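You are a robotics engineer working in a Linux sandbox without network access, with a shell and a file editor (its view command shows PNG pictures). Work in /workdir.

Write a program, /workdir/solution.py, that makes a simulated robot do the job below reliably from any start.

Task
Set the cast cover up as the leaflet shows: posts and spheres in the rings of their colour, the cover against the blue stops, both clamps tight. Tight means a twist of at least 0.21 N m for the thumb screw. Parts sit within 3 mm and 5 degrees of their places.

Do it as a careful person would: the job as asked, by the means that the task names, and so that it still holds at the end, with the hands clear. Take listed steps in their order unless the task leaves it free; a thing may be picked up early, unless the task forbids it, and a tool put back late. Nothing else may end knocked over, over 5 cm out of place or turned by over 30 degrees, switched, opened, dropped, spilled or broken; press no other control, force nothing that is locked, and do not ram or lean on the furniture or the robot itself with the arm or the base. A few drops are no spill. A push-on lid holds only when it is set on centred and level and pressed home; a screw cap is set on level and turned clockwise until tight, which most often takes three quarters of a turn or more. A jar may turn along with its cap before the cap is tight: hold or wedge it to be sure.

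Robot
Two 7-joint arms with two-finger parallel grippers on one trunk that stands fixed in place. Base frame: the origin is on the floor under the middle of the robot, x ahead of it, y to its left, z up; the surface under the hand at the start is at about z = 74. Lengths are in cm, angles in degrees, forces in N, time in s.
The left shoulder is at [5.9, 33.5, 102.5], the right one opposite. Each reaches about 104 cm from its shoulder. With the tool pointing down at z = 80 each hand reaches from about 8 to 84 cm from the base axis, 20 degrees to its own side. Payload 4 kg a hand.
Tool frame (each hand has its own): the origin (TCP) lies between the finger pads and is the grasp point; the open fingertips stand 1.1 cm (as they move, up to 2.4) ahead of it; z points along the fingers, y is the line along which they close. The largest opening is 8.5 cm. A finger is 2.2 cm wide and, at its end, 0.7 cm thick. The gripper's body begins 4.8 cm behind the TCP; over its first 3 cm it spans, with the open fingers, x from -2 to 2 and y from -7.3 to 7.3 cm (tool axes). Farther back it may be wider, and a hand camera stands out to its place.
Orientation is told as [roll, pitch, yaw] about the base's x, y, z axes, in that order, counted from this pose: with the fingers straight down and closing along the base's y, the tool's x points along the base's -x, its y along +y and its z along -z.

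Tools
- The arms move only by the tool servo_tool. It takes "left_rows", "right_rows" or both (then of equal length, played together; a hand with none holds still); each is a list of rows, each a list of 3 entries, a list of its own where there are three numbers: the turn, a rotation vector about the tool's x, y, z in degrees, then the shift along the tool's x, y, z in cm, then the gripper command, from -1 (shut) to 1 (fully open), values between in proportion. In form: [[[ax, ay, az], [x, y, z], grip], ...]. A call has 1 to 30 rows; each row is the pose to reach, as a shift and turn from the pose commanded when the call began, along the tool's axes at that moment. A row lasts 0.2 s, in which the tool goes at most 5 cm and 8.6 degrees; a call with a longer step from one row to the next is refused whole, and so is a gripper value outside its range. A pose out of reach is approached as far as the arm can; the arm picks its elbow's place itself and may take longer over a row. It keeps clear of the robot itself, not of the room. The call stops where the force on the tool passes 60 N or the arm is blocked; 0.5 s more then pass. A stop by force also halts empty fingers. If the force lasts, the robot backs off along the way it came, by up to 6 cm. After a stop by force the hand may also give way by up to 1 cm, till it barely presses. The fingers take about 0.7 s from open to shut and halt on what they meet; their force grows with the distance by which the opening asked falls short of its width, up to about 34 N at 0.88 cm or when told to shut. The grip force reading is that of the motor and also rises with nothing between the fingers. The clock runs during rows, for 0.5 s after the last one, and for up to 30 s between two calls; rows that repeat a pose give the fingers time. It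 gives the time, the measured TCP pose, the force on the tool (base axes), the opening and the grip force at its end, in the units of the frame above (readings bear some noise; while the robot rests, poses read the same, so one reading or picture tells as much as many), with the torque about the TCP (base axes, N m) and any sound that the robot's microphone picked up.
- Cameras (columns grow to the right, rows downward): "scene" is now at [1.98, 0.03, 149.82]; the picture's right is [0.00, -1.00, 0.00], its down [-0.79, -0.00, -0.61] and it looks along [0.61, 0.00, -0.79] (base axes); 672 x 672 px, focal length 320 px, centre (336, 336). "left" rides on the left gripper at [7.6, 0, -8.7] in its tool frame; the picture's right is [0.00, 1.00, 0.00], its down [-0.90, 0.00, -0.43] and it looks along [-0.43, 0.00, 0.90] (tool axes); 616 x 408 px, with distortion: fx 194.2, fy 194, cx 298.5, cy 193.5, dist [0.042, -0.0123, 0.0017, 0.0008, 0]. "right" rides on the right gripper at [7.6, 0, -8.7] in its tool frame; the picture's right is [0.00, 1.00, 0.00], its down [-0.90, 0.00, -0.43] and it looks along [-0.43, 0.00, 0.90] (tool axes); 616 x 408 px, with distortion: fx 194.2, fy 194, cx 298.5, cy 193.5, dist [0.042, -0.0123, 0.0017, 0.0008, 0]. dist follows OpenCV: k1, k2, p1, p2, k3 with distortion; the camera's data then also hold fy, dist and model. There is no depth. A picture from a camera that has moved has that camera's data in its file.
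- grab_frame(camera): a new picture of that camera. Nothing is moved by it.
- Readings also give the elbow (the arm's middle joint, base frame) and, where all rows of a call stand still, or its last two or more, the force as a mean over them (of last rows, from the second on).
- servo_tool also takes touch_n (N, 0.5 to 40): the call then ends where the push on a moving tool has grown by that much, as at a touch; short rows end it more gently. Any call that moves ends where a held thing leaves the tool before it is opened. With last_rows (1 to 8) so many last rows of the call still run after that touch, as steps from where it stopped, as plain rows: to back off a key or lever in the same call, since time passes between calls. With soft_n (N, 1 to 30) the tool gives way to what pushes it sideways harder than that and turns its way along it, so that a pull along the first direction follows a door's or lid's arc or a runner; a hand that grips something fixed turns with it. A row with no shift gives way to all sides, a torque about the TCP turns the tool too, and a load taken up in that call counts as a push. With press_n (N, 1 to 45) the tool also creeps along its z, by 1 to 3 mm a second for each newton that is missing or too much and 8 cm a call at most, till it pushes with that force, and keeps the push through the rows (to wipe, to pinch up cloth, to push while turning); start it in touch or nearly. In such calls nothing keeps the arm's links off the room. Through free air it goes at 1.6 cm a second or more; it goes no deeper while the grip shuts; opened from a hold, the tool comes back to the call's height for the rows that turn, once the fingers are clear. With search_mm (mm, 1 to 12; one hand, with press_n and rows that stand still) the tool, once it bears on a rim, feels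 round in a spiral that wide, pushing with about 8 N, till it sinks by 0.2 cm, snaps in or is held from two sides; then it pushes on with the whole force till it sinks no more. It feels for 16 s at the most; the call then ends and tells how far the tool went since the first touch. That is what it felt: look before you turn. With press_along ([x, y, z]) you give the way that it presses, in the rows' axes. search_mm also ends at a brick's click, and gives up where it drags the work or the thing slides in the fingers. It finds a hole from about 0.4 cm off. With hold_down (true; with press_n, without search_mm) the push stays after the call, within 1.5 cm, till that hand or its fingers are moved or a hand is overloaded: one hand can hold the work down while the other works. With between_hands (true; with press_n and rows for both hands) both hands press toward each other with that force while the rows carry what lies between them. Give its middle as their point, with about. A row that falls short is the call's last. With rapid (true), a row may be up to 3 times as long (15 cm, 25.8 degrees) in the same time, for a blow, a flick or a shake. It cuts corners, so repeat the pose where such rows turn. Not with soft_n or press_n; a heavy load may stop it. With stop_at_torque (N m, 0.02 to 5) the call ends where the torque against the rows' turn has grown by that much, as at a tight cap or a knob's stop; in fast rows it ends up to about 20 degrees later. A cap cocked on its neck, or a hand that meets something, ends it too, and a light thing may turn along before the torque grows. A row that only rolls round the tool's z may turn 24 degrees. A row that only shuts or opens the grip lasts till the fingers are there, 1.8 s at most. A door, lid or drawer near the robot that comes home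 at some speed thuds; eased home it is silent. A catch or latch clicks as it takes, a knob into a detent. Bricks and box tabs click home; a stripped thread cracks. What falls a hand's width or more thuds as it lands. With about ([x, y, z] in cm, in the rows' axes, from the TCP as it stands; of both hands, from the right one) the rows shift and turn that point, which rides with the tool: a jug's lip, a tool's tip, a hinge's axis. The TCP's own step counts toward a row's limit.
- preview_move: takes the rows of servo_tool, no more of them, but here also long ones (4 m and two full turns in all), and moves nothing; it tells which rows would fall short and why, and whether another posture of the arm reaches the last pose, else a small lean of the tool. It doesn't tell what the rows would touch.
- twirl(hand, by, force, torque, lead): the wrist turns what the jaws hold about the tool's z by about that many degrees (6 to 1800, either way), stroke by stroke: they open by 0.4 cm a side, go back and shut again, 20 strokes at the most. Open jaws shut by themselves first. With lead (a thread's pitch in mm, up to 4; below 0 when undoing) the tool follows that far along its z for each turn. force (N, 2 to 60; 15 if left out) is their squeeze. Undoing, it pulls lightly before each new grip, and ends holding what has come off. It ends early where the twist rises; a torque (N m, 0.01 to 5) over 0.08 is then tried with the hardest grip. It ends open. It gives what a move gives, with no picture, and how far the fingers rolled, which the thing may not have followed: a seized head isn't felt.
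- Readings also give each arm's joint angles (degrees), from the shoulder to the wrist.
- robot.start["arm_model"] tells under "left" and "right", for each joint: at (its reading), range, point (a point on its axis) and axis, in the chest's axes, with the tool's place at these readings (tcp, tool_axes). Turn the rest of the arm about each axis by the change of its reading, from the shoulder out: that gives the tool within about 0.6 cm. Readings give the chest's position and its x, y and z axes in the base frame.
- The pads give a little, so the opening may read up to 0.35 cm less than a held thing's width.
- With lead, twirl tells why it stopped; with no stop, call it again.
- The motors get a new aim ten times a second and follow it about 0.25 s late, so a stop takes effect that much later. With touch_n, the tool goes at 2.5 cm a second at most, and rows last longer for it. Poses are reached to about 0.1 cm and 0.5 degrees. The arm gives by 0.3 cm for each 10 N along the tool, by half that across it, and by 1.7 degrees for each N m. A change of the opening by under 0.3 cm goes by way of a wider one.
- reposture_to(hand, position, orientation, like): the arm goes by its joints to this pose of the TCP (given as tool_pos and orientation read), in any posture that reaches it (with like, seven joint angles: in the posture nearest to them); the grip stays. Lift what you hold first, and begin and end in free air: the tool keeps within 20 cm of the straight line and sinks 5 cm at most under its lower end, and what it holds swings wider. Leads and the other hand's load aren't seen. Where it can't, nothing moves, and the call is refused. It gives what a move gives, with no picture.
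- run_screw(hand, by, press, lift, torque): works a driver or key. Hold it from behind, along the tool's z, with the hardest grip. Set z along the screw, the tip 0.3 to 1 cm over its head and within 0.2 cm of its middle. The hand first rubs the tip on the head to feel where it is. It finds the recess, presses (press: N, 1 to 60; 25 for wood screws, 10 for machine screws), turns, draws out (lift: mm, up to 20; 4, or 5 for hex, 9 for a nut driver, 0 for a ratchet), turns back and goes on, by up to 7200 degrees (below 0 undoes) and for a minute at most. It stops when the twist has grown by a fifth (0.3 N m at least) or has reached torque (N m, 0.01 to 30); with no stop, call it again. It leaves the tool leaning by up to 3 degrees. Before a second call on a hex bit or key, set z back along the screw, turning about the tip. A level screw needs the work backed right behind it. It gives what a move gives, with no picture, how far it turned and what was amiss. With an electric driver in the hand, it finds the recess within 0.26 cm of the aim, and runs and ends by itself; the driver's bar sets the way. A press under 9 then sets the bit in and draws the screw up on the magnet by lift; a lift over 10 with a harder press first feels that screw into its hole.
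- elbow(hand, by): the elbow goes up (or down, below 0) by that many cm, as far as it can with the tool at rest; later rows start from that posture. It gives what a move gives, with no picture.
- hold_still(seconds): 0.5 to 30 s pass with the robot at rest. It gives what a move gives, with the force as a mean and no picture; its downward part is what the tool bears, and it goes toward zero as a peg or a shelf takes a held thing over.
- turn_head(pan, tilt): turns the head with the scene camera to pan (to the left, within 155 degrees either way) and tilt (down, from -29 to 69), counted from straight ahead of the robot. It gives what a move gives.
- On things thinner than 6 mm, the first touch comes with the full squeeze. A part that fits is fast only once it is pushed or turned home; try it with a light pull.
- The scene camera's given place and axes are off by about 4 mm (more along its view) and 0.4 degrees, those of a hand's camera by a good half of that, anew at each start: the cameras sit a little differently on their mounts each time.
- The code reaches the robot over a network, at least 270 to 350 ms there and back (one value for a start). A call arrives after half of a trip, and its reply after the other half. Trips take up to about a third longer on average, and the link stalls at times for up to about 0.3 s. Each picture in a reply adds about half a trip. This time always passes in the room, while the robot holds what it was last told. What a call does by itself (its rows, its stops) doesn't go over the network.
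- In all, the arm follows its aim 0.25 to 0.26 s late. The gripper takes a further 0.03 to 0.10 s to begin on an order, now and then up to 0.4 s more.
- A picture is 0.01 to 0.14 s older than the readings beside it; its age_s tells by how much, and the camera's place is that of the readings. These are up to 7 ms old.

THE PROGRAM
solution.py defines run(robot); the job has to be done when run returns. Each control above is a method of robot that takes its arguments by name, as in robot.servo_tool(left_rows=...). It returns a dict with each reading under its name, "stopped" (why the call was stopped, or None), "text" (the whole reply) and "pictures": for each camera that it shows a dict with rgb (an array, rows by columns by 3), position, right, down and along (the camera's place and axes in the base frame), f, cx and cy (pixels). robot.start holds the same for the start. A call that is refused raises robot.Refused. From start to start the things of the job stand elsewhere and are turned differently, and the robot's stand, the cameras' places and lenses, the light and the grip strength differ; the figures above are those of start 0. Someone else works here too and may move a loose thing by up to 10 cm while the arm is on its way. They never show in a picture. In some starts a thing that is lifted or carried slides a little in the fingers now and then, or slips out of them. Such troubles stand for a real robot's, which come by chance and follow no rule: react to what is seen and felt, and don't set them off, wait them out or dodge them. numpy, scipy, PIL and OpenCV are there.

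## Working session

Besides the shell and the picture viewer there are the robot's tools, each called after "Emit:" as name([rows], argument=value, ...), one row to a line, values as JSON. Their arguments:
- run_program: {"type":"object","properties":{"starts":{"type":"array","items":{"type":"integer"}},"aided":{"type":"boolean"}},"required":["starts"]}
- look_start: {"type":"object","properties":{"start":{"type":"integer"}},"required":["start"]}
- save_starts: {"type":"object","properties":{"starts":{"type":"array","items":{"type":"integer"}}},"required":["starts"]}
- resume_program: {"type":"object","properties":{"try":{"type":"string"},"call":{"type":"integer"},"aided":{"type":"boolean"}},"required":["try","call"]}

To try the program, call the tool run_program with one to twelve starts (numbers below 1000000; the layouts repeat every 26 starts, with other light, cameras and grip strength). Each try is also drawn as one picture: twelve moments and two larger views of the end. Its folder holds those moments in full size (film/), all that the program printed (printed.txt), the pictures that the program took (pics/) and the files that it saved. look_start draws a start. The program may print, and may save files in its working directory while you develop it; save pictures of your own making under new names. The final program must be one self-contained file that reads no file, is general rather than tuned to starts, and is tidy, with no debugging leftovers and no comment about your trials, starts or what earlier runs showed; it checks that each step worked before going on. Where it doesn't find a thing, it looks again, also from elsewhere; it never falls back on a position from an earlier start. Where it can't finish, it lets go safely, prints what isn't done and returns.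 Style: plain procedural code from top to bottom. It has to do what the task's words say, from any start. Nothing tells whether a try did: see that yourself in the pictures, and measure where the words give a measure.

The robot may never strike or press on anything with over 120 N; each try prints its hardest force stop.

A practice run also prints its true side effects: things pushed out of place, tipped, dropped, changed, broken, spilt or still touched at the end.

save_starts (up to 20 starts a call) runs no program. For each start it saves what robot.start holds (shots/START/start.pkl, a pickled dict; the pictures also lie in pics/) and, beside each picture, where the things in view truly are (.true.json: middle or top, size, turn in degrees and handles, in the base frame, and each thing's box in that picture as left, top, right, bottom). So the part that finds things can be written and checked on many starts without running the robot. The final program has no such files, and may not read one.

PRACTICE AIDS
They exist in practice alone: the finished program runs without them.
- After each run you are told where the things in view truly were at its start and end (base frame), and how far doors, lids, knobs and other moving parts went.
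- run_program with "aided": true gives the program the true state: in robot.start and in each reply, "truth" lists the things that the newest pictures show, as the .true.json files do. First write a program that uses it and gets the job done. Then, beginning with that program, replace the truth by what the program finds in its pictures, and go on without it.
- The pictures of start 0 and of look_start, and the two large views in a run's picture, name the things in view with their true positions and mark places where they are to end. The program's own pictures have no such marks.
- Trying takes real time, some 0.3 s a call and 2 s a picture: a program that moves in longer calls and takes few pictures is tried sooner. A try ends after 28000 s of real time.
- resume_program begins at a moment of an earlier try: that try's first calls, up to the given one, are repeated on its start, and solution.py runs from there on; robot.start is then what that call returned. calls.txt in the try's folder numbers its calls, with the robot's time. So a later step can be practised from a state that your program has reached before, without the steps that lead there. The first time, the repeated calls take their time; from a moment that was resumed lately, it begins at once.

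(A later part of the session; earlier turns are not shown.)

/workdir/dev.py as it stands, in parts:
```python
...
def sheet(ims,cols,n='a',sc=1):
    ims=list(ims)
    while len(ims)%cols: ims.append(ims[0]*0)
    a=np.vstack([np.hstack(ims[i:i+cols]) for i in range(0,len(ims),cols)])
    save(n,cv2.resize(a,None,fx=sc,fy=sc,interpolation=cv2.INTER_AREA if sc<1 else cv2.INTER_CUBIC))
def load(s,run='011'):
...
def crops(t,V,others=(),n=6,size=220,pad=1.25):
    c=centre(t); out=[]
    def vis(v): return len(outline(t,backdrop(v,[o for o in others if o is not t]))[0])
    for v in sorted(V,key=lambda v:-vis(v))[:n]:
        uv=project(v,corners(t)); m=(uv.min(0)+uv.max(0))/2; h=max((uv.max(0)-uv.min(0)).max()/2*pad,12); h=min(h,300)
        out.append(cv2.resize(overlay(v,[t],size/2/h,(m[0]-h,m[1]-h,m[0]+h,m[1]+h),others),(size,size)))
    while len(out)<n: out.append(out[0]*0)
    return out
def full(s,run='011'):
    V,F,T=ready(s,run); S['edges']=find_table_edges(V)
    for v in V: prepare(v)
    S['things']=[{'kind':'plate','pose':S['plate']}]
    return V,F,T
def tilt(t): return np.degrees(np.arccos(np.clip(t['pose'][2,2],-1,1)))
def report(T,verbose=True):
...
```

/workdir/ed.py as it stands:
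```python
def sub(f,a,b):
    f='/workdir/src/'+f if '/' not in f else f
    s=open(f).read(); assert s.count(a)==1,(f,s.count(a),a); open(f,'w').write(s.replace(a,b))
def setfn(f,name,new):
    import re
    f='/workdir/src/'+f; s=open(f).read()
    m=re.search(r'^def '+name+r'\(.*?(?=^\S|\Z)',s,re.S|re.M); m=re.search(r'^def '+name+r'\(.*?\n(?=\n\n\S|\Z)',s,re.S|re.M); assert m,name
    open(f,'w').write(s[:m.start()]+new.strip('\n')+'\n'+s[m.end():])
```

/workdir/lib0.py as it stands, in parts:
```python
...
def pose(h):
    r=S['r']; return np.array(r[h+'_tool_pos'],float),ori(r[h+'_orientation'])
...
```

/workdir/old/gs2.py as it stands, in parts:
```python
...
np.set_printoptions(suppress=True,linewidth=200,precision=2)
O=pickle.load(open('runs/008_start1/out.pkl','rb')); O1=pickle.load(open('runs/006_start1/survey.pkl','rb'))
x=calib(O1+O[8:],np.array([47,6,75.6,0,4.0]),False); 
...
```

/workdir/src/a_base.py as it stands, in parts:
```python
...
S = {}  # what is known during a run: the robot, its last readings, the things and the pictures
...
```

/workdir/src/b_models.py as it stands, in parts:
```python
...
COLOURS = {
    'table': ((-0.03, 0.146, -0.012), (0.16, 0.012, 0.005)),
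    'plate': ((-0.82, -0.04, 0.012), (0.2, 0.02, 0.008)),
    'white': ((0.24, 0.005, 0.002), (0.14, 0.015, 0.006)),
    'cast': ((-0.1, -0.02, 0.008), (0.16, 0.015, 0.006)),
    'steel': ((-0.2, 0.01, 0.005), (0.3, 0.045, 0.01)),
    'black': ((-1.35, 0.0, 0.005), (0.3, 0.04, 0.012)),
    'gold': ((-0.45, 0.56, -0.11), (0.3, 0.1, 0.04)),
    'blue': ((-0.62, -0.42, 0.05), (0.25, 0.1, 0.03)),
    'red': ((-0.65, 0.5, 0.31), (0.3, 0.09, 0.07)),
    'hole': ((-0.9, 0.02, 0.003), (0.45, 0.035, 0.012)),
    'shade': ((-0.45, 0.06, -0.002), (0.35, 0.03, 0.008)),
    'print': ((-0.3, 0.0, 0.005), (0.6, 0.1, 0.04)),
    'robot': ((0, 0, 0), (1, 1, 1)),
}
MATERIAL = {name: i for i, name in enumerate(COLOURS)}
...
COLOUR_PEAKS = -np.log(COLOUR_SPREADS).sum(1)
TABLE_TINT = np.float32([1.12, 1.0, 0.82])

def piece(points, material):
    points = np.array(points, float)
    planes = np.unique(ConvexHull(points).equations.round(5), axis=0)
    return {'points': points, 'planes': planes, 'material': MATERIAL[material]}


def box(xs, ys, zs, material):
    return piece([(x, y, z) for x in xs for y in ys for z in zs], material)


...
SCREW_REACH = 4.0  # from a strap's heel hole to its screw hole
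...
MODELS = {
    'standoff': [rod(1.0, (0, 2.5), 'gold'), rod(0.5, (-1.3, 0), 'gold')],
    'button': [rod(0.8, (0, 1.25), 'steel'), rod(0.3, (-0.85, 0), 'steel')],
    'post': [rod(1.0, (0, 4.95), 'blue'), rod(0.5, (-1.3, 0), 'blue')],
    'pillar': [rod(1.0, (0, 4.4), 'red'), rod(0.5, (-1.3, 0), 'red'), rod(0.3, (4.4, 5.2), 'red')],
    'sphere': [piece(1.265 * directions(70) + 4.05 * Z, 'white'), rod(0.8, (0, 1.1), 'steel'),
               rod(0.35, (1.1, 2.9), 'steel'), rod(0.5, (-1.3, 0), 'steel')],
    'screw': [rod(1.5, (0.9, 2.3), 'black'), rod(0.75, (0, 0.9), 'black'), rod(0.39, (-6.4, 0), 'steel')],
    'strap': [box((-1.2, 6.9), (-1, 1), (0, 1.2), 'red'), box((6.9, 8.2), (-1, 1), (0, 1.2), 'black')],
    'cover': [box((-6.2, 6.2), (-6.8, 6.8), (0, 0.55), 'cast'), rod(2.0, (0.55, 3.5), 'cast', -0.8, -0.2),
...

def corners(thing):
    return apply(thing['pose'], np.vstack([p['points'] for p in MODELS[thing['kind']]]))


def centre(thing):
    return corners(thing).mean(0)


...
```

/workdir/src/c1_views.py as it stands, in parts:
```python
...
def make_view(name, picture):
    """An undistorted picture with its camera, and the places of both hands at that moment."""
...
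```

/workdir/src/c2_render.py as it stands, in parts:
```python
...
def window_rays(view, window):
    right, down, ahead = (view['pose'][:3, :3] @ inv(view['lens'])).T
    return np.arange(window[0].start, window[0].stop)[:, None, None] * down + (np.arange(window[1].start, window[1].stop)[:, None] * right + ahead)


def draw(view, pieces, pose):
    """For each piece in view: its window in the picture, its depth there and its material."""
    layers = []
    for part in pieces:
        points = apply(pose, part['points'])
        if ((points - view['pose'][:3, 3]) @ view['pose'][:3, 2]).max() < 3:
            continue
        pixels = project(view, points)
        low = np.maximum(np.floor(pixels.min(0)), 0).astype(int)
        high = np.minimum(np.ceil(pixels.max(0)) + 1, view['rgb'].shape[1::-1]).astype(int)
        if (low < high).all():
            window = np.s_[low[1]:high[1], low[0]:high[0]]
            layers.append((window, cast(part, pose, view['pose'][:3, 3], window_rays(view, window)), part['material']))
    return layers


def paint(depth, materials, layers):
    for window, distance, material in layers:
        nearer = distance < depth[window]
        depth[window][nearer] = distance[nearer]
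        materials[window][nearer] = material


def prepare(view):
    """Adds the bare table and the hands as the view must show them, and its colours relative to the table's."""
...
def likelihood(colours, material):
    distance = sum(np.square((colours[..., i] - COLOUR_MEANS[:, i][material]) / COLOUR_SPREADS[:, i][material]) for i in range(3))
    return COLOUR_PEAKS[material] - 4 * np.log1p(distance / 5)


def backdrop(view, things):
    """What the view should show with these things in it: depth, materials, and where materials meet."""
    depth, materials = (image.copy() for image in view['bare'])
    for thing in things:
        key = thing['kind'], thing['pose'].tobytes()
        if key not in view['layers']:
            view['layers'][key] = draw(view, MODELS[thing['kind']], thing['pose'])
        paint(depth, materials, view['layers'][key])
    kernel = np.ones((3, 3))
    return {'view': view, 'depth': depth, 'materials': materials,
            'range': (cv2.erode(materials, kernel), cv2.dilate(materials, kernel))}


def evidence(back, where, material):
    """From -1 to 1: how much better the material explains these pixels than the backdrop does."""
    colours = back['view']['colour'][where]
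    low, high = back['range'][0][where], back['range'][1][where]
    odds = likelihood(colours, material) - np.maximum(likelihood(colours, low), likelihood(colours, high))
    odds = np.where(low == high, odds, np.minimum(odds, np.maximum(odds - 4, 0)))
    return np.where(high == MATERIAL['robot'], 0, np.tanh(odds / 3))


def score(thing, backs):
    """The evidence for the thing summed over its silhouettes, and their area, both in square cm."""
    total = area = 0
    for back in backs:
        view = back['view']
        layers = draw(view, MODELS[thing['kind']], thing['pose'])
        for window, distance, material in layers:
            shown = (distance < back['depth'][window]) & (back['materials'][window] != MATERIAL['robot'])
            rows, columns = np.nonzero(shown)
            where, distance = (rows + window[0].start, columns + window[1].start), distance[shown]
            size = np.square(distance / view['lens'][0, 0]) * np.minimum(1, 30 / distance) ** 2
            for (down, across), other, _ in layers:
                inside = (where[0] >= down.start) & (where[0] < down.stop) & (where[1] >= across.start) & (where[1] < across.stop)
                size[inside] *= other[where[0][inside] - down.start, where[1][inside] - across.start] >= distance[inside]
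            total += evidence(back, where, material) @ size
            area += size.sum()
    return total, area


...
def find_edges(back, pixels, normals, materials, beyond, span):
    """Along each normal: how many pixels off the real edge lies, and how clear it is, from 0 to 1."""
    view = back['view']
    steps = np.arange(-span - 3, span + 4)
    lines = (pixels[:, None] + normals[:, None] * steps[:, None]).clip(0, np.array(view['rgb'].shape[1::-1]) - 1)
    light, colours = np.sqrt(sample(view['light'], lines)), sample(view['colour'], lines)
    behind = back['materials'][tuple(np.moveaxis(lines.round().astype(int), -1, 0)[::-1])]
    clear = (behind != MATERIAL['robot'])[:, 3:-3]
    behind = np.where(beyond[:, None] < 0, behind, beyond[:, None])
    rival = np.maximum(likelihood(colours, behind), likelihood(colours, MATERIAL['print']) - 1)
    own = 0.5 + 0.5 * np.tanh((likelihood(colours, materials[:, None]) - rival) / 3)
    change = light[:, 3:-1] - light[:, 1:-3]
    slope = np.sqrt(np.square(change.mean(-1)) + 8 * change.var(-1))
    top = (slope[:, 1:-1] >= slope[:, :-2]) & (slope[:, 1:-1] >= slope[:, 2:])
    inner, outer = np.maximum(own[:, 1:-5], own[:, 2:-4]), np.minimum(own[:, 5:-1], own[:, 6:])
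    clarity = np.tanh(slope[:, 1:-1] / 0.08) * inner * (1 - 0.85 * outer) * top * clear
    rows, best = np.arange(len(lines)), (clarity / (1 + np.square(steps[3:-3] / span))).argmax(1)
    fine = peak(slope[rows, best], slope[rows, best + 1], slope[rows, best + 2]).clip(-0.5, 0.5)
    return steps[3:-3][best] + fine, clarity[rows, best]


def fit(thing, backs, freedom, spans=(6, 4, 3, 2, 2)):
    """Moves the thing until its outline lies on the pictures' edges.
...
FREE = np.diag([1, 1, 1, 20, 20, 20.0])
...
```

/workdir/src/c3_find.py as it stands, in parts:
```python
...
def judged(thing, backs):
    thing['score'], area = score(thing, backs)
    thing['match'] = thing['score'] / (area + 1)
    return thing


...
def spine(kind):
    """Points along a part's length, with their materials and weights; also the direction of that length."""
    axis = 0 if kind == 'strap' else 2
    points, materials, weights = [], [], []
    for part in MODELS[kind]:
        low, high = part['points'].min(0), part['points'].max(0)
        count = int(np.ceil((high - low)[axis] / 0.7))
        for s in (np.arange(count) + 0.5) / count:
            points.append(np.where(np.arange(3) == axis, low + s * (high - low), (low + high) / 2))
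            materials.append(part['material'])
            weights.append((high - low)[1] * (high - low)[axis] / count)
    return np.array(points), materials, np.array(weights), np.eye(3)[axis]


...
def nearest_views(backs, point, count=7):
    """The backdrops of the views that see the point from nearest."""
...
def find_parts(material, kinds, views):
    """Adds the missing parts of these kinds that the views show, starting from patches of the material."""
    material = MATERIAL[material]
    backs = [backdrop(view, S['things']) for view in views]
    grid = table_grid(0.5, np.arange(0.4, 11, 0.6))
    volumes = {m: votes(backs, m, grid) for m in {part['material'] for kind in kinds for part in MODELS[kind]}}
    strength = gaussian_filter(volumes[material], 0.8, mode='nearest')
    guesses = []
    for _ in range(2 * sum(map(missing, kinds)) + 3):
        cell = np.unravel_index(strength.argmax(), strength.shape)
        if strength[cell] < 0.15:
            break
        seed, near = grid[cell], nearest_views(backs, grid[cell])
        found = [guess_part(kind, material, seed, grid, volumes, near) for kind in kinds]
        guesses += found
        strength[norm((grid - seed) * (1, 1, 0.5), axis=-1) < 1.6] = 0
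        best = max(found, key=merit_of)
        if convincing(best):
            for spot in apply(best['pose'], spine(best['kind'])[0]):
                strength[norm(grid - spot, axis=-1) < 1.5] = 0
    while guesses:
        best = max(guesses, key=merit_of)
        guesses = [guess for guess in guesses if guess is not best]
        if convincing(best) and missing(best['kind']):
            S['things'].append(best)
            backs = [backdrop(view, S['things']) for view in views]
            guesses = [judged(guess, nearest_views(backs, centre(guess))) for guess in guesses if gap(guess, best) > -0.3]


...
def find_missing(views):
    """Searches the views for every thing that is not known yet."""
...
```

```bash
cd /workdir; export OMP_NUM_THREADS=1; python3 - <<'E'
from ed import *
s=open('src/b_models.py').read()
i=s.index("    'table': (("); j=s.index("    'robot': ((")
s=s[:i]+'''    'table': ((-0.03, 0.146, -0.012), (0.16, 0.012, 0.005)),
    'plate': ((-0.82, -0.042, 0.022), (0.2, 0.018, 0.008)),
    'white': ((0.24, 0.008, 0.003), (0.14, 0.014, 0.005)),
    'cast': ((-0.1, -0.02, 0.011), (0.16, 0.014, 0.006)),
    'steel': ((-0.2, 0.005, 0.01), (0.3, 0.045, 0.009)),
    'black': ((-1.3, -0.01, 0.015), (0.35, 0.035, 0.012)),
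    'gold': ((-0.45, 0.56, -0.095), (0.3, 0.1, 0.025)),
    'blue': ((-0.62, -0.42, 0.095), (0.25, 0.09, 0.022)),
    'red': ((-0.7, 0.51, 0.32), (0.32, 0.08, 0.055)),
    'hole': ((-0.9, 0.02, 0.003), (0.45, 0.035, 0.01)),
    'shade': ((-0.45, 0.062, 0.0), (0.33, 0.03, 0.006)),
    'print': ((-0.3, 0.0, 0.01), (0.6, 0.1, 0.04)),
'''+s[j:]
open('src/b_models.py','w').write(s)
setfn('b_models.py','rod','''
def rod(radius, zs, material, x=0, y=0, chamfer=0.0):
    profile = [(radius, zs[0]), (radius, zs[1] - chamfer)] + [(radius - chamfer, zs[1])] * (chamfer > 0)
    return piece([(x + r * np.cos(a), y + r * np.sin(a), z) for a in np.radians(np.arange(0, 360, 18)) for r, z in profile], material)
''')
sub('b_models.py',"rod(1.0, (0, 4.95), 'blue')","rod(1.0, (0, 4.95), 'blue', chamfer=0.25)")
E
cat > t4.py <<'E'
from dev import *
ims=[]
for s,kinds in ((22,['button','post']),(11,['button']),(0,['sphere','standoff','pillar','strap'])):
    V,F,T=full(s); th=pickle.load(open(f'v/true{s}.pkl','rb'))
    for k in kinds:
        t=[t for t in th if t['kind']==k][0]; o=[x for x in th if x is not t]; B=nearest_views([backdrop(v,o) for v in V],centre(t))
        judged(t,B); f=judged(fit(t,B,FREE),B); print(k,t['match'],f['match'],f['support'],f['outline'],centre(f)-centre(t),tilt(f))
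        ims+=crops(t,V,o,n=7,size=250,pad=1.3)
sheet(ims,7)
E
python3 t4.py
```

```text
button 0.4032625221180453 0.33332844767999015 0.33139676616131614 165 [ 0.02  0.08 -0.18] 6.493545052087821
post 0.8666616295985239 0.9583784041303844 0.6321104327955983 235 [ 0.08  0.13 -0.  ] 2.3719580898462396
button 0.08483841118349371 0.13664164719625183 0.3311568159503332 154 [ 0.01 -0.09 -0.16] 8.61680244825288
sphere 0.5759867081028324 0.65717371814363 0.4844215502249268 419 [-0.07 -0.05  0.11] 0.6758059286022545
standoff 0.902548446766006 0.9559458542444906 0.7345880271786117 152 [-0.08  0.06 -0.08] 5.726356449407
pillar 0.9236906060769271 0.9280704066850568 0.6157183413796583 351 [-0.   -0.02 -0.03] 1.0719106063955963
strap 0.7638579402131339 0.766659240657812 0.6418050873087808 685 [-0.07 -0.02  0.09] 1.5641266958256999
```

View /workdir/v/a.png

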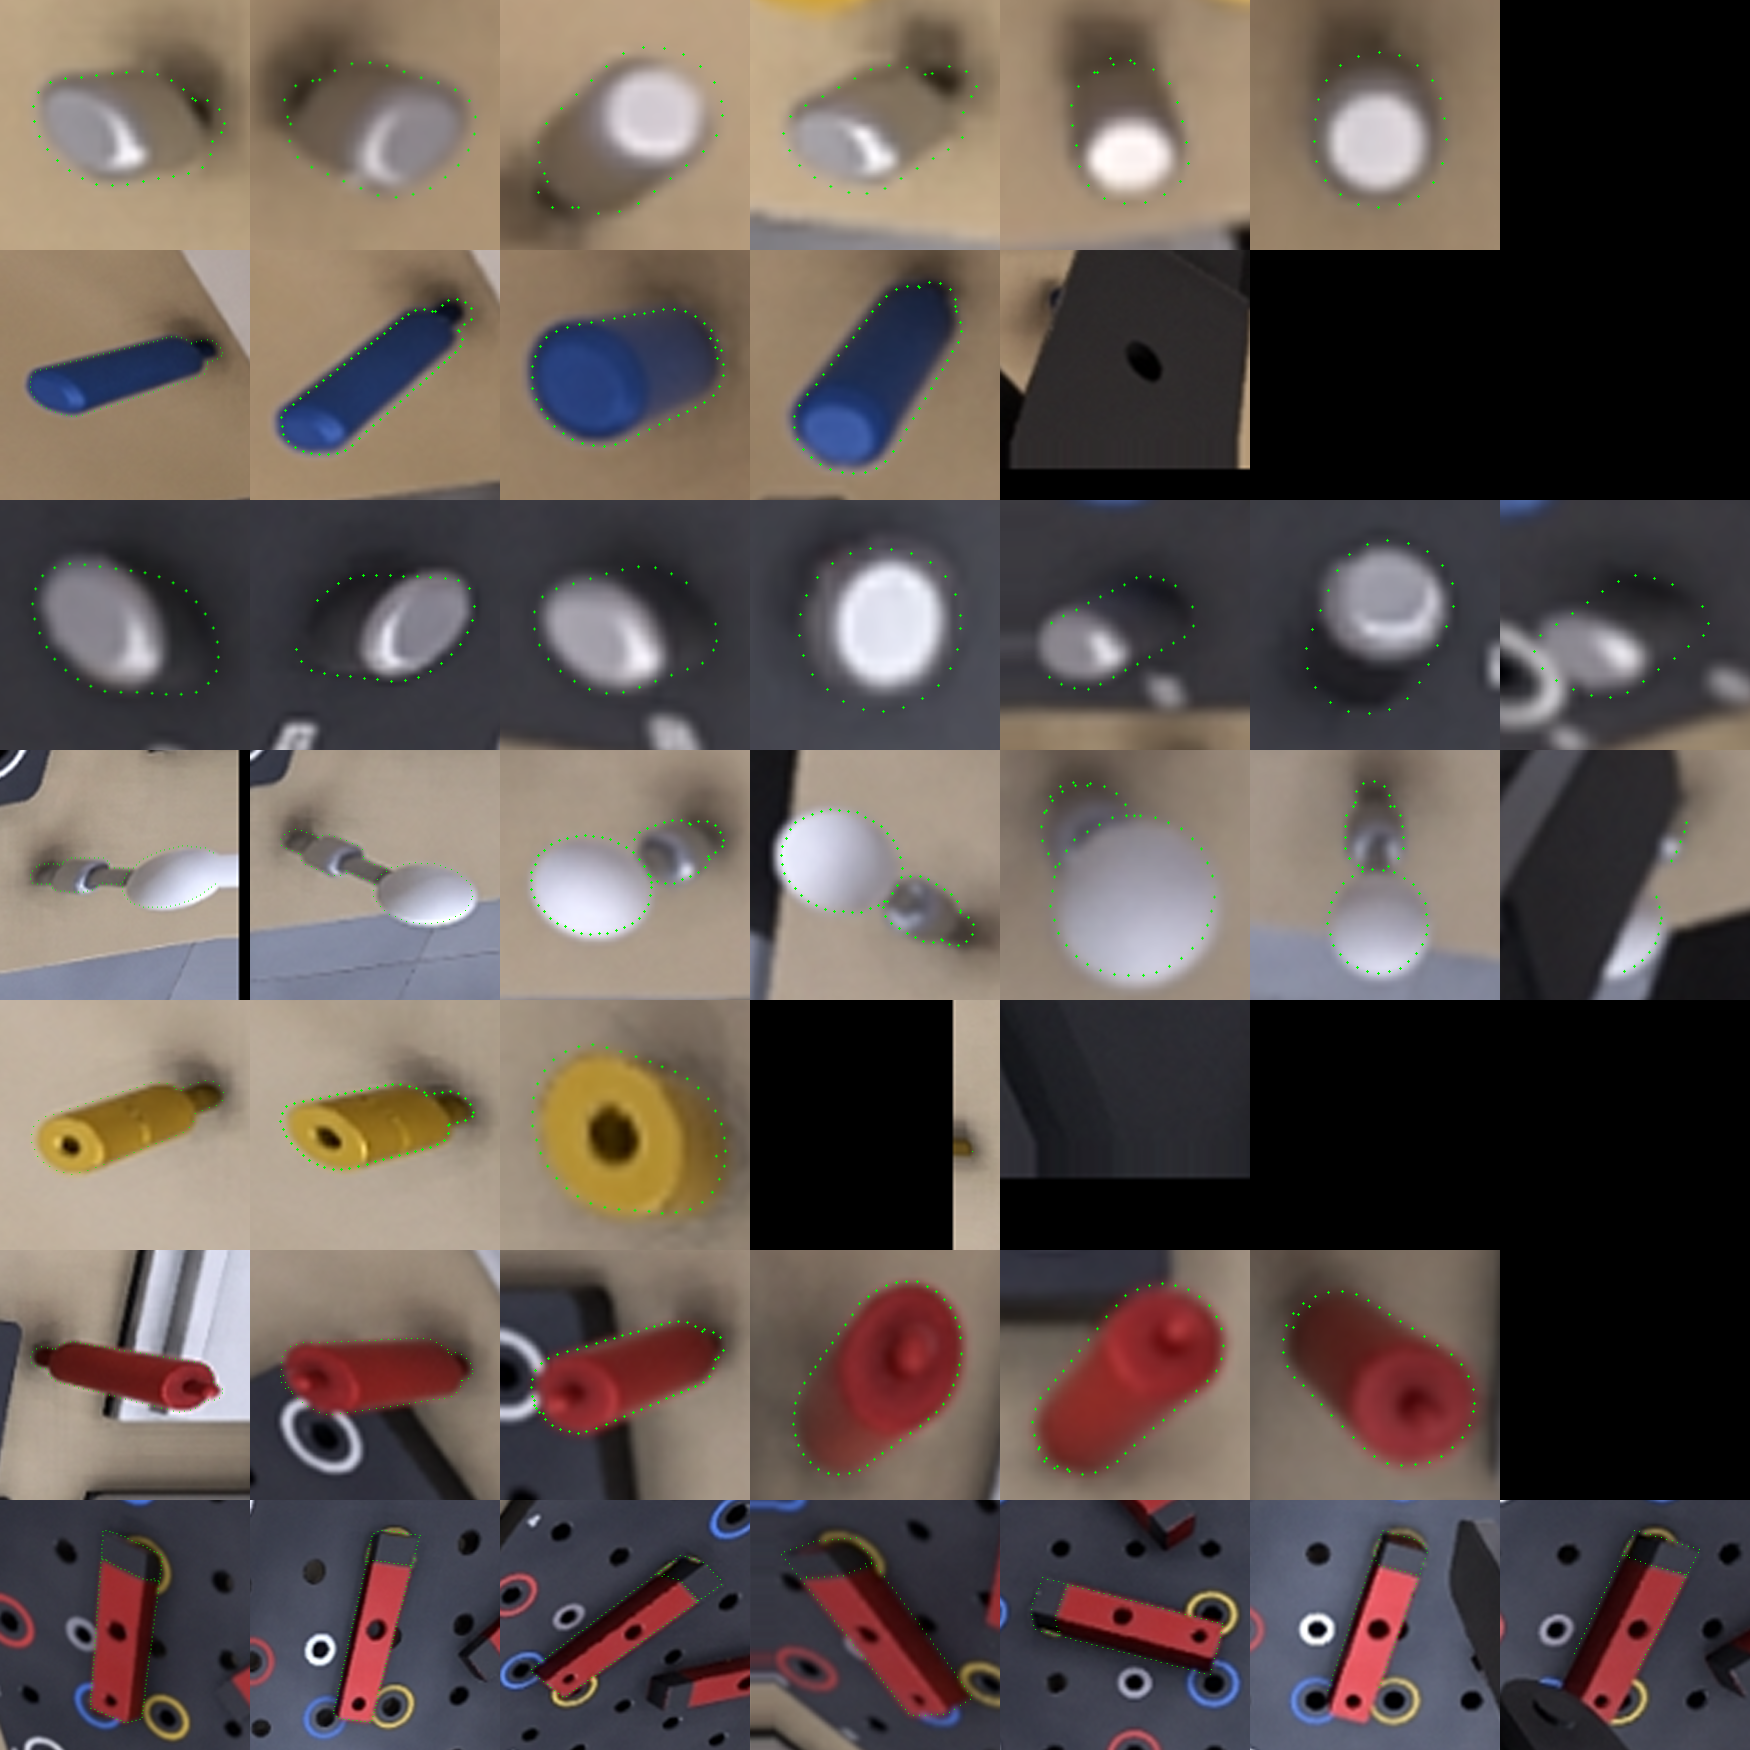

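```bash
cd /workdir; export OMP_NUM_THREADS=1; python3 - <<'E'
from ed import *
sub('b_models.py',"    'print': ((","    'mirror': ((-0.55, 0.05, 0.003), (0.4, 0.06, 0.012)),\n    'print': ((")
sub('b_models.py',"((-1.3, -0.01, 0.015), (0.35, 0.035, 0.012))","((-1.2, -0.015, 0.015), (0.38, 0.03, 0.01))")
sub('b_models.py',"((-0.2, 0.005, 0.01), (0.3, 0.045, 0.009))","((-0.05, -0.008, 0.012), (0.28, 0.025, 0.008))")
sub('b_models.py',"[rod(0.8, (0, 1.25), 'steel'), rod(0.3, (-0.85, 0), 'steel')]","[rod(0.8, (0, 0.95), 'mirror'), rod(0.8, (0.95, 1.25), 'steel', chamfer=0.25), rod(0.3, (-0.85, 0), 'mirror')]")
sub('b_models.py',"""rod(0.8, (0, 1.1), 'steel'),
               rod(0.35, (1.1, 2.9), 'steel'), rod(0.5, (-1.3, 0), 'steel')],""","""rod(0.8, (0, 1.1), 'mirror', chamfer=0.15),
               rod(0.35, (1.1, 2.9), 'mirror'), rod(0.5, (-1.3, 0), 'mirror')],""")
sub('b_models.py',"rod(0.39, (-6.4, 0), 'steel')","rod(0.39, (-6.4, 0), 'mirror')")
sub('b_models.py',"[rod(1.0, (0, 2.5), 'gold'), rod(0.5, (-1.3, 0), 'gold')]","[rod(1.0, (0, 2.5), 'gold', chamfer=0.1), rod(0.5, (-1.3, 0), 'gold'), rod(0.33, (2.4, 2.51), 'void')]")
sub('b_models.py',"box((6.9, 8.2), (-1, 1), (0, 1.2), 'black')],","box((6.9, 8.2), (-1, 1), (0, 1.2), 'black'),\n              rod(0.36, (-0.01, 1.21), 'void'), rod(0.48, (-0.01, 1.21), 'void', SCREW_REACH)],")
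sub('b_models.py',"    'shade': ((","    'void': ((-1.5, 0.3, 0.1), (0.45, 0.25, 0.15)),\n    'shade': ((")
setfn('b_models.py','cast','''
def cast(part, pose, origin, rays, shine=False):
    """How far along each ray from the origin the convex piece is entered; infinite where it is missed.

    With shine, also tells which rays the piece mirrors upward.
    """
    normals = part['planes'][:, :3] @ pose[:3, :3].T
    room = normals @ (pose[:3, 3] - origin) - part['planes'][:, 3]
    nearness = normals / room[:, None] @ rays.reshape(-1, 3).T
    enter, leave = nearness[room < 0].min(0, initial=1), nearness[room >= 0].max(0, initial=0)
    distance = np.where(enter > leave, 1 / np.maximum(enter, 1e-12), np.inf).reshape(rays.shape[:-1])
    if not shine:
        return distance
    faces = normals[np.where(room[:, None] < 0, nearness, np.inf).argmin(0)].reshape(rays.shape)
    return distance, rays[..., 2] > 2 * (rays * faces).sum(-1) * faces[..., 2] - 0.1
''')
sub('c2_render.py',"""            layers.append((window, cast(part, pose, view['pose'][:3, 3], window_rays(view, window)), part['material']))
""","""            if part['material'] in SHINY:
                distance, upward = cast(part, pose, view['pose'][:3, 3], window_rays(view, window), shine=True)
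                layers.append((window, distance, np.where(upward, *SHINY)))
            else:
                distance = cast(part, pose, view['pose'][:3, 3], window_rays(view, window))
                layers.append((window, distance, np.broadcast_to(part['material'], distance.shape)))
""")
sub('c2_render.py',"materials[window][nearer] = material\n","materials[window][nearer] = material[nearer]\n")
sub('c2_render.py',"total += evidence(back, where, material) @ size","total += evidence(back, where, material[shown]) @ size")
sub('c2_render.py',"def backdrop(","""def likeness(colours, material):
    \"\"\"As likelihood, but steel that mirrors the ground may be as dark as the plate.\"\"\"
    plain, mirror = likelihood(colours, material), material == MATERIAL['mirror']
    return np.where(mirror, np.maximum(plain, likelihood(colours, MATERIAL['black']) - 1), plain) if np.any(mirror) else plain


def backdrop(""")
sub('c2_render.py',"odds = likelihood(colours, material) -","odds = likeness(colours, material) -")
sub('c2_render.py',"""    own = 0.5 + 0.5 * np.tanh((likelihood(colours, materials[:, None]) - rival) / 3)
""","""    own = likeness(colours, materials[:, None])
    own = np.where(materials[:, None] == MATERIAL['mirror'], np.maximum(own, likelihood(colours, MATERIAL['steel'])), own)
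    own = 0.5 + 0.5 * np.tanh((own - rival) / 3)
""")
sub('b_models.py',"TABLE_TINT =","SHINY = MATERIAL['steel'], MATERIAL['mirror']\nTABLE_TINT =")
sub('c3_find.py',"""    for part in MODELS[kind]:
        low, high""","""    for part in solids(kind):
        low, high""")
sub('c3_find.py',"materials.append(part['material'])","materials.append(MATERIAL['steel'] if part['material'] in SHINY else part['material'])")
sub('c3_find.py',"{part['material'] for kind in kinds for part in MODELS[kind]}","{m for kind in kinds for m in spine(kind)[1]}")
sub('b_models.py',"def corners(","""def solids(kind):
    return [part for part in MODELS[kind] if part['material'] not in (MATERIAL['void'], MATERIAL['hole'])]


def corners(""")
E
cat >> dev.py <<'E'
def extra_views(path):
    out=[]
    for o in pickle.load(open(path,'rb')):
        S['now']=o['r']; v=prepare(make_view(o['hand'],o)); v['tag']=o.get('tag'); v['truth']=o.get('truth'); out.append(v)
    return out
E
cat > t5.py <<'E'
from dev import *
V,F,T=full(1); find_missing(V); report(T,False); W=extra_views('runs/008_start1/out.pkl')[8:]
ims=[]
th=S['things']
for k,i in (('button',0),('button',1),('sphere',0),('screw',0),('screw',1),('strap',0),('strap',1),('standoff',0),('pillar',0),('cover',0)):
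    l=[t for t in th if t['kind']==k]
    if len(l)<=i: continue
    t=l[i]; o=[x for x in th if x is not t]; B=nearest_views([backdrop(v,o) for v in W],centre(t),5)
    f=judged(fit(t,B,FREE),B); print(k,'%.2f %.2f %.2f'%(t['match'],f['match'],f['support']),f['outline'],f['pose'][:3,3],centre(f)-centre(t),tilt(f))
    ims+=crops(f,W,o,n=3,size=300,pad=1.15)
sheet(ims,6)
E
python3 t5.py
```

```text
  pillar      [ -7.33 -40.89   3.09] t4 m0.93 s0.55 n237 [-0.15 -0.16 -0.21] 0 BAD
  sphere      [  1.09 -46.45   3.35] t10 m0.67 s0.45 n158 [-0.13 -0.41  0.05] 0 BAD
  MISSED rest button [ 1.22 39.76  1.  ] 0
  MISSED rest button [-8.88 18.76  1.  ] 0
  MISSED rest button [ 8.02 20.16  0.8 ] 90
  MISSED datum sphere [ -1.38 -28.44   4.  ] 0
  MISSED datum sphere [-15.68 -32.44   3.3 ] 0
  MISSED clamp strap [ 16.62 -38.94   0.6 ] 0
  missing {'button': 3, 'strap': 1, 'sphere': 2}
sphere 0.65 0.70 0.43 321 [ 33.04 -16.05  75.35] [ 0.08  0.09 -0.01] 0.9632699846575947
screw 0.78 0.73 0.27 433 [ 43.03 -11.37  75.31] [0.04 0.11 0.14] 81.06975012666375
screw 0.80 0.79 0.34 427 [62.11 -5.61 75.11] [ 0.13  0.21 -0.13] 81.49114800717464
strap 0.88 0.90 0.67 339 [49.02 -8.3  75.65] [0.1  0.19 0.02] 2.808687751531867
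standoff 0.94 0.92 0.49 297 [33.05  1.79 75.36] [0.08 0.12 0.02] 4.343108525814496
pillar 0.90 0.90 0.55 248 [32.8  -5.95 75.39] [0.09 0.14 0.15] 1.2192838601494844
cover 0.96 0.98 0.63 692 [66.08 41.4  74.01] [ 0.05 -0.   -0.01] 0.2469758581343389
```

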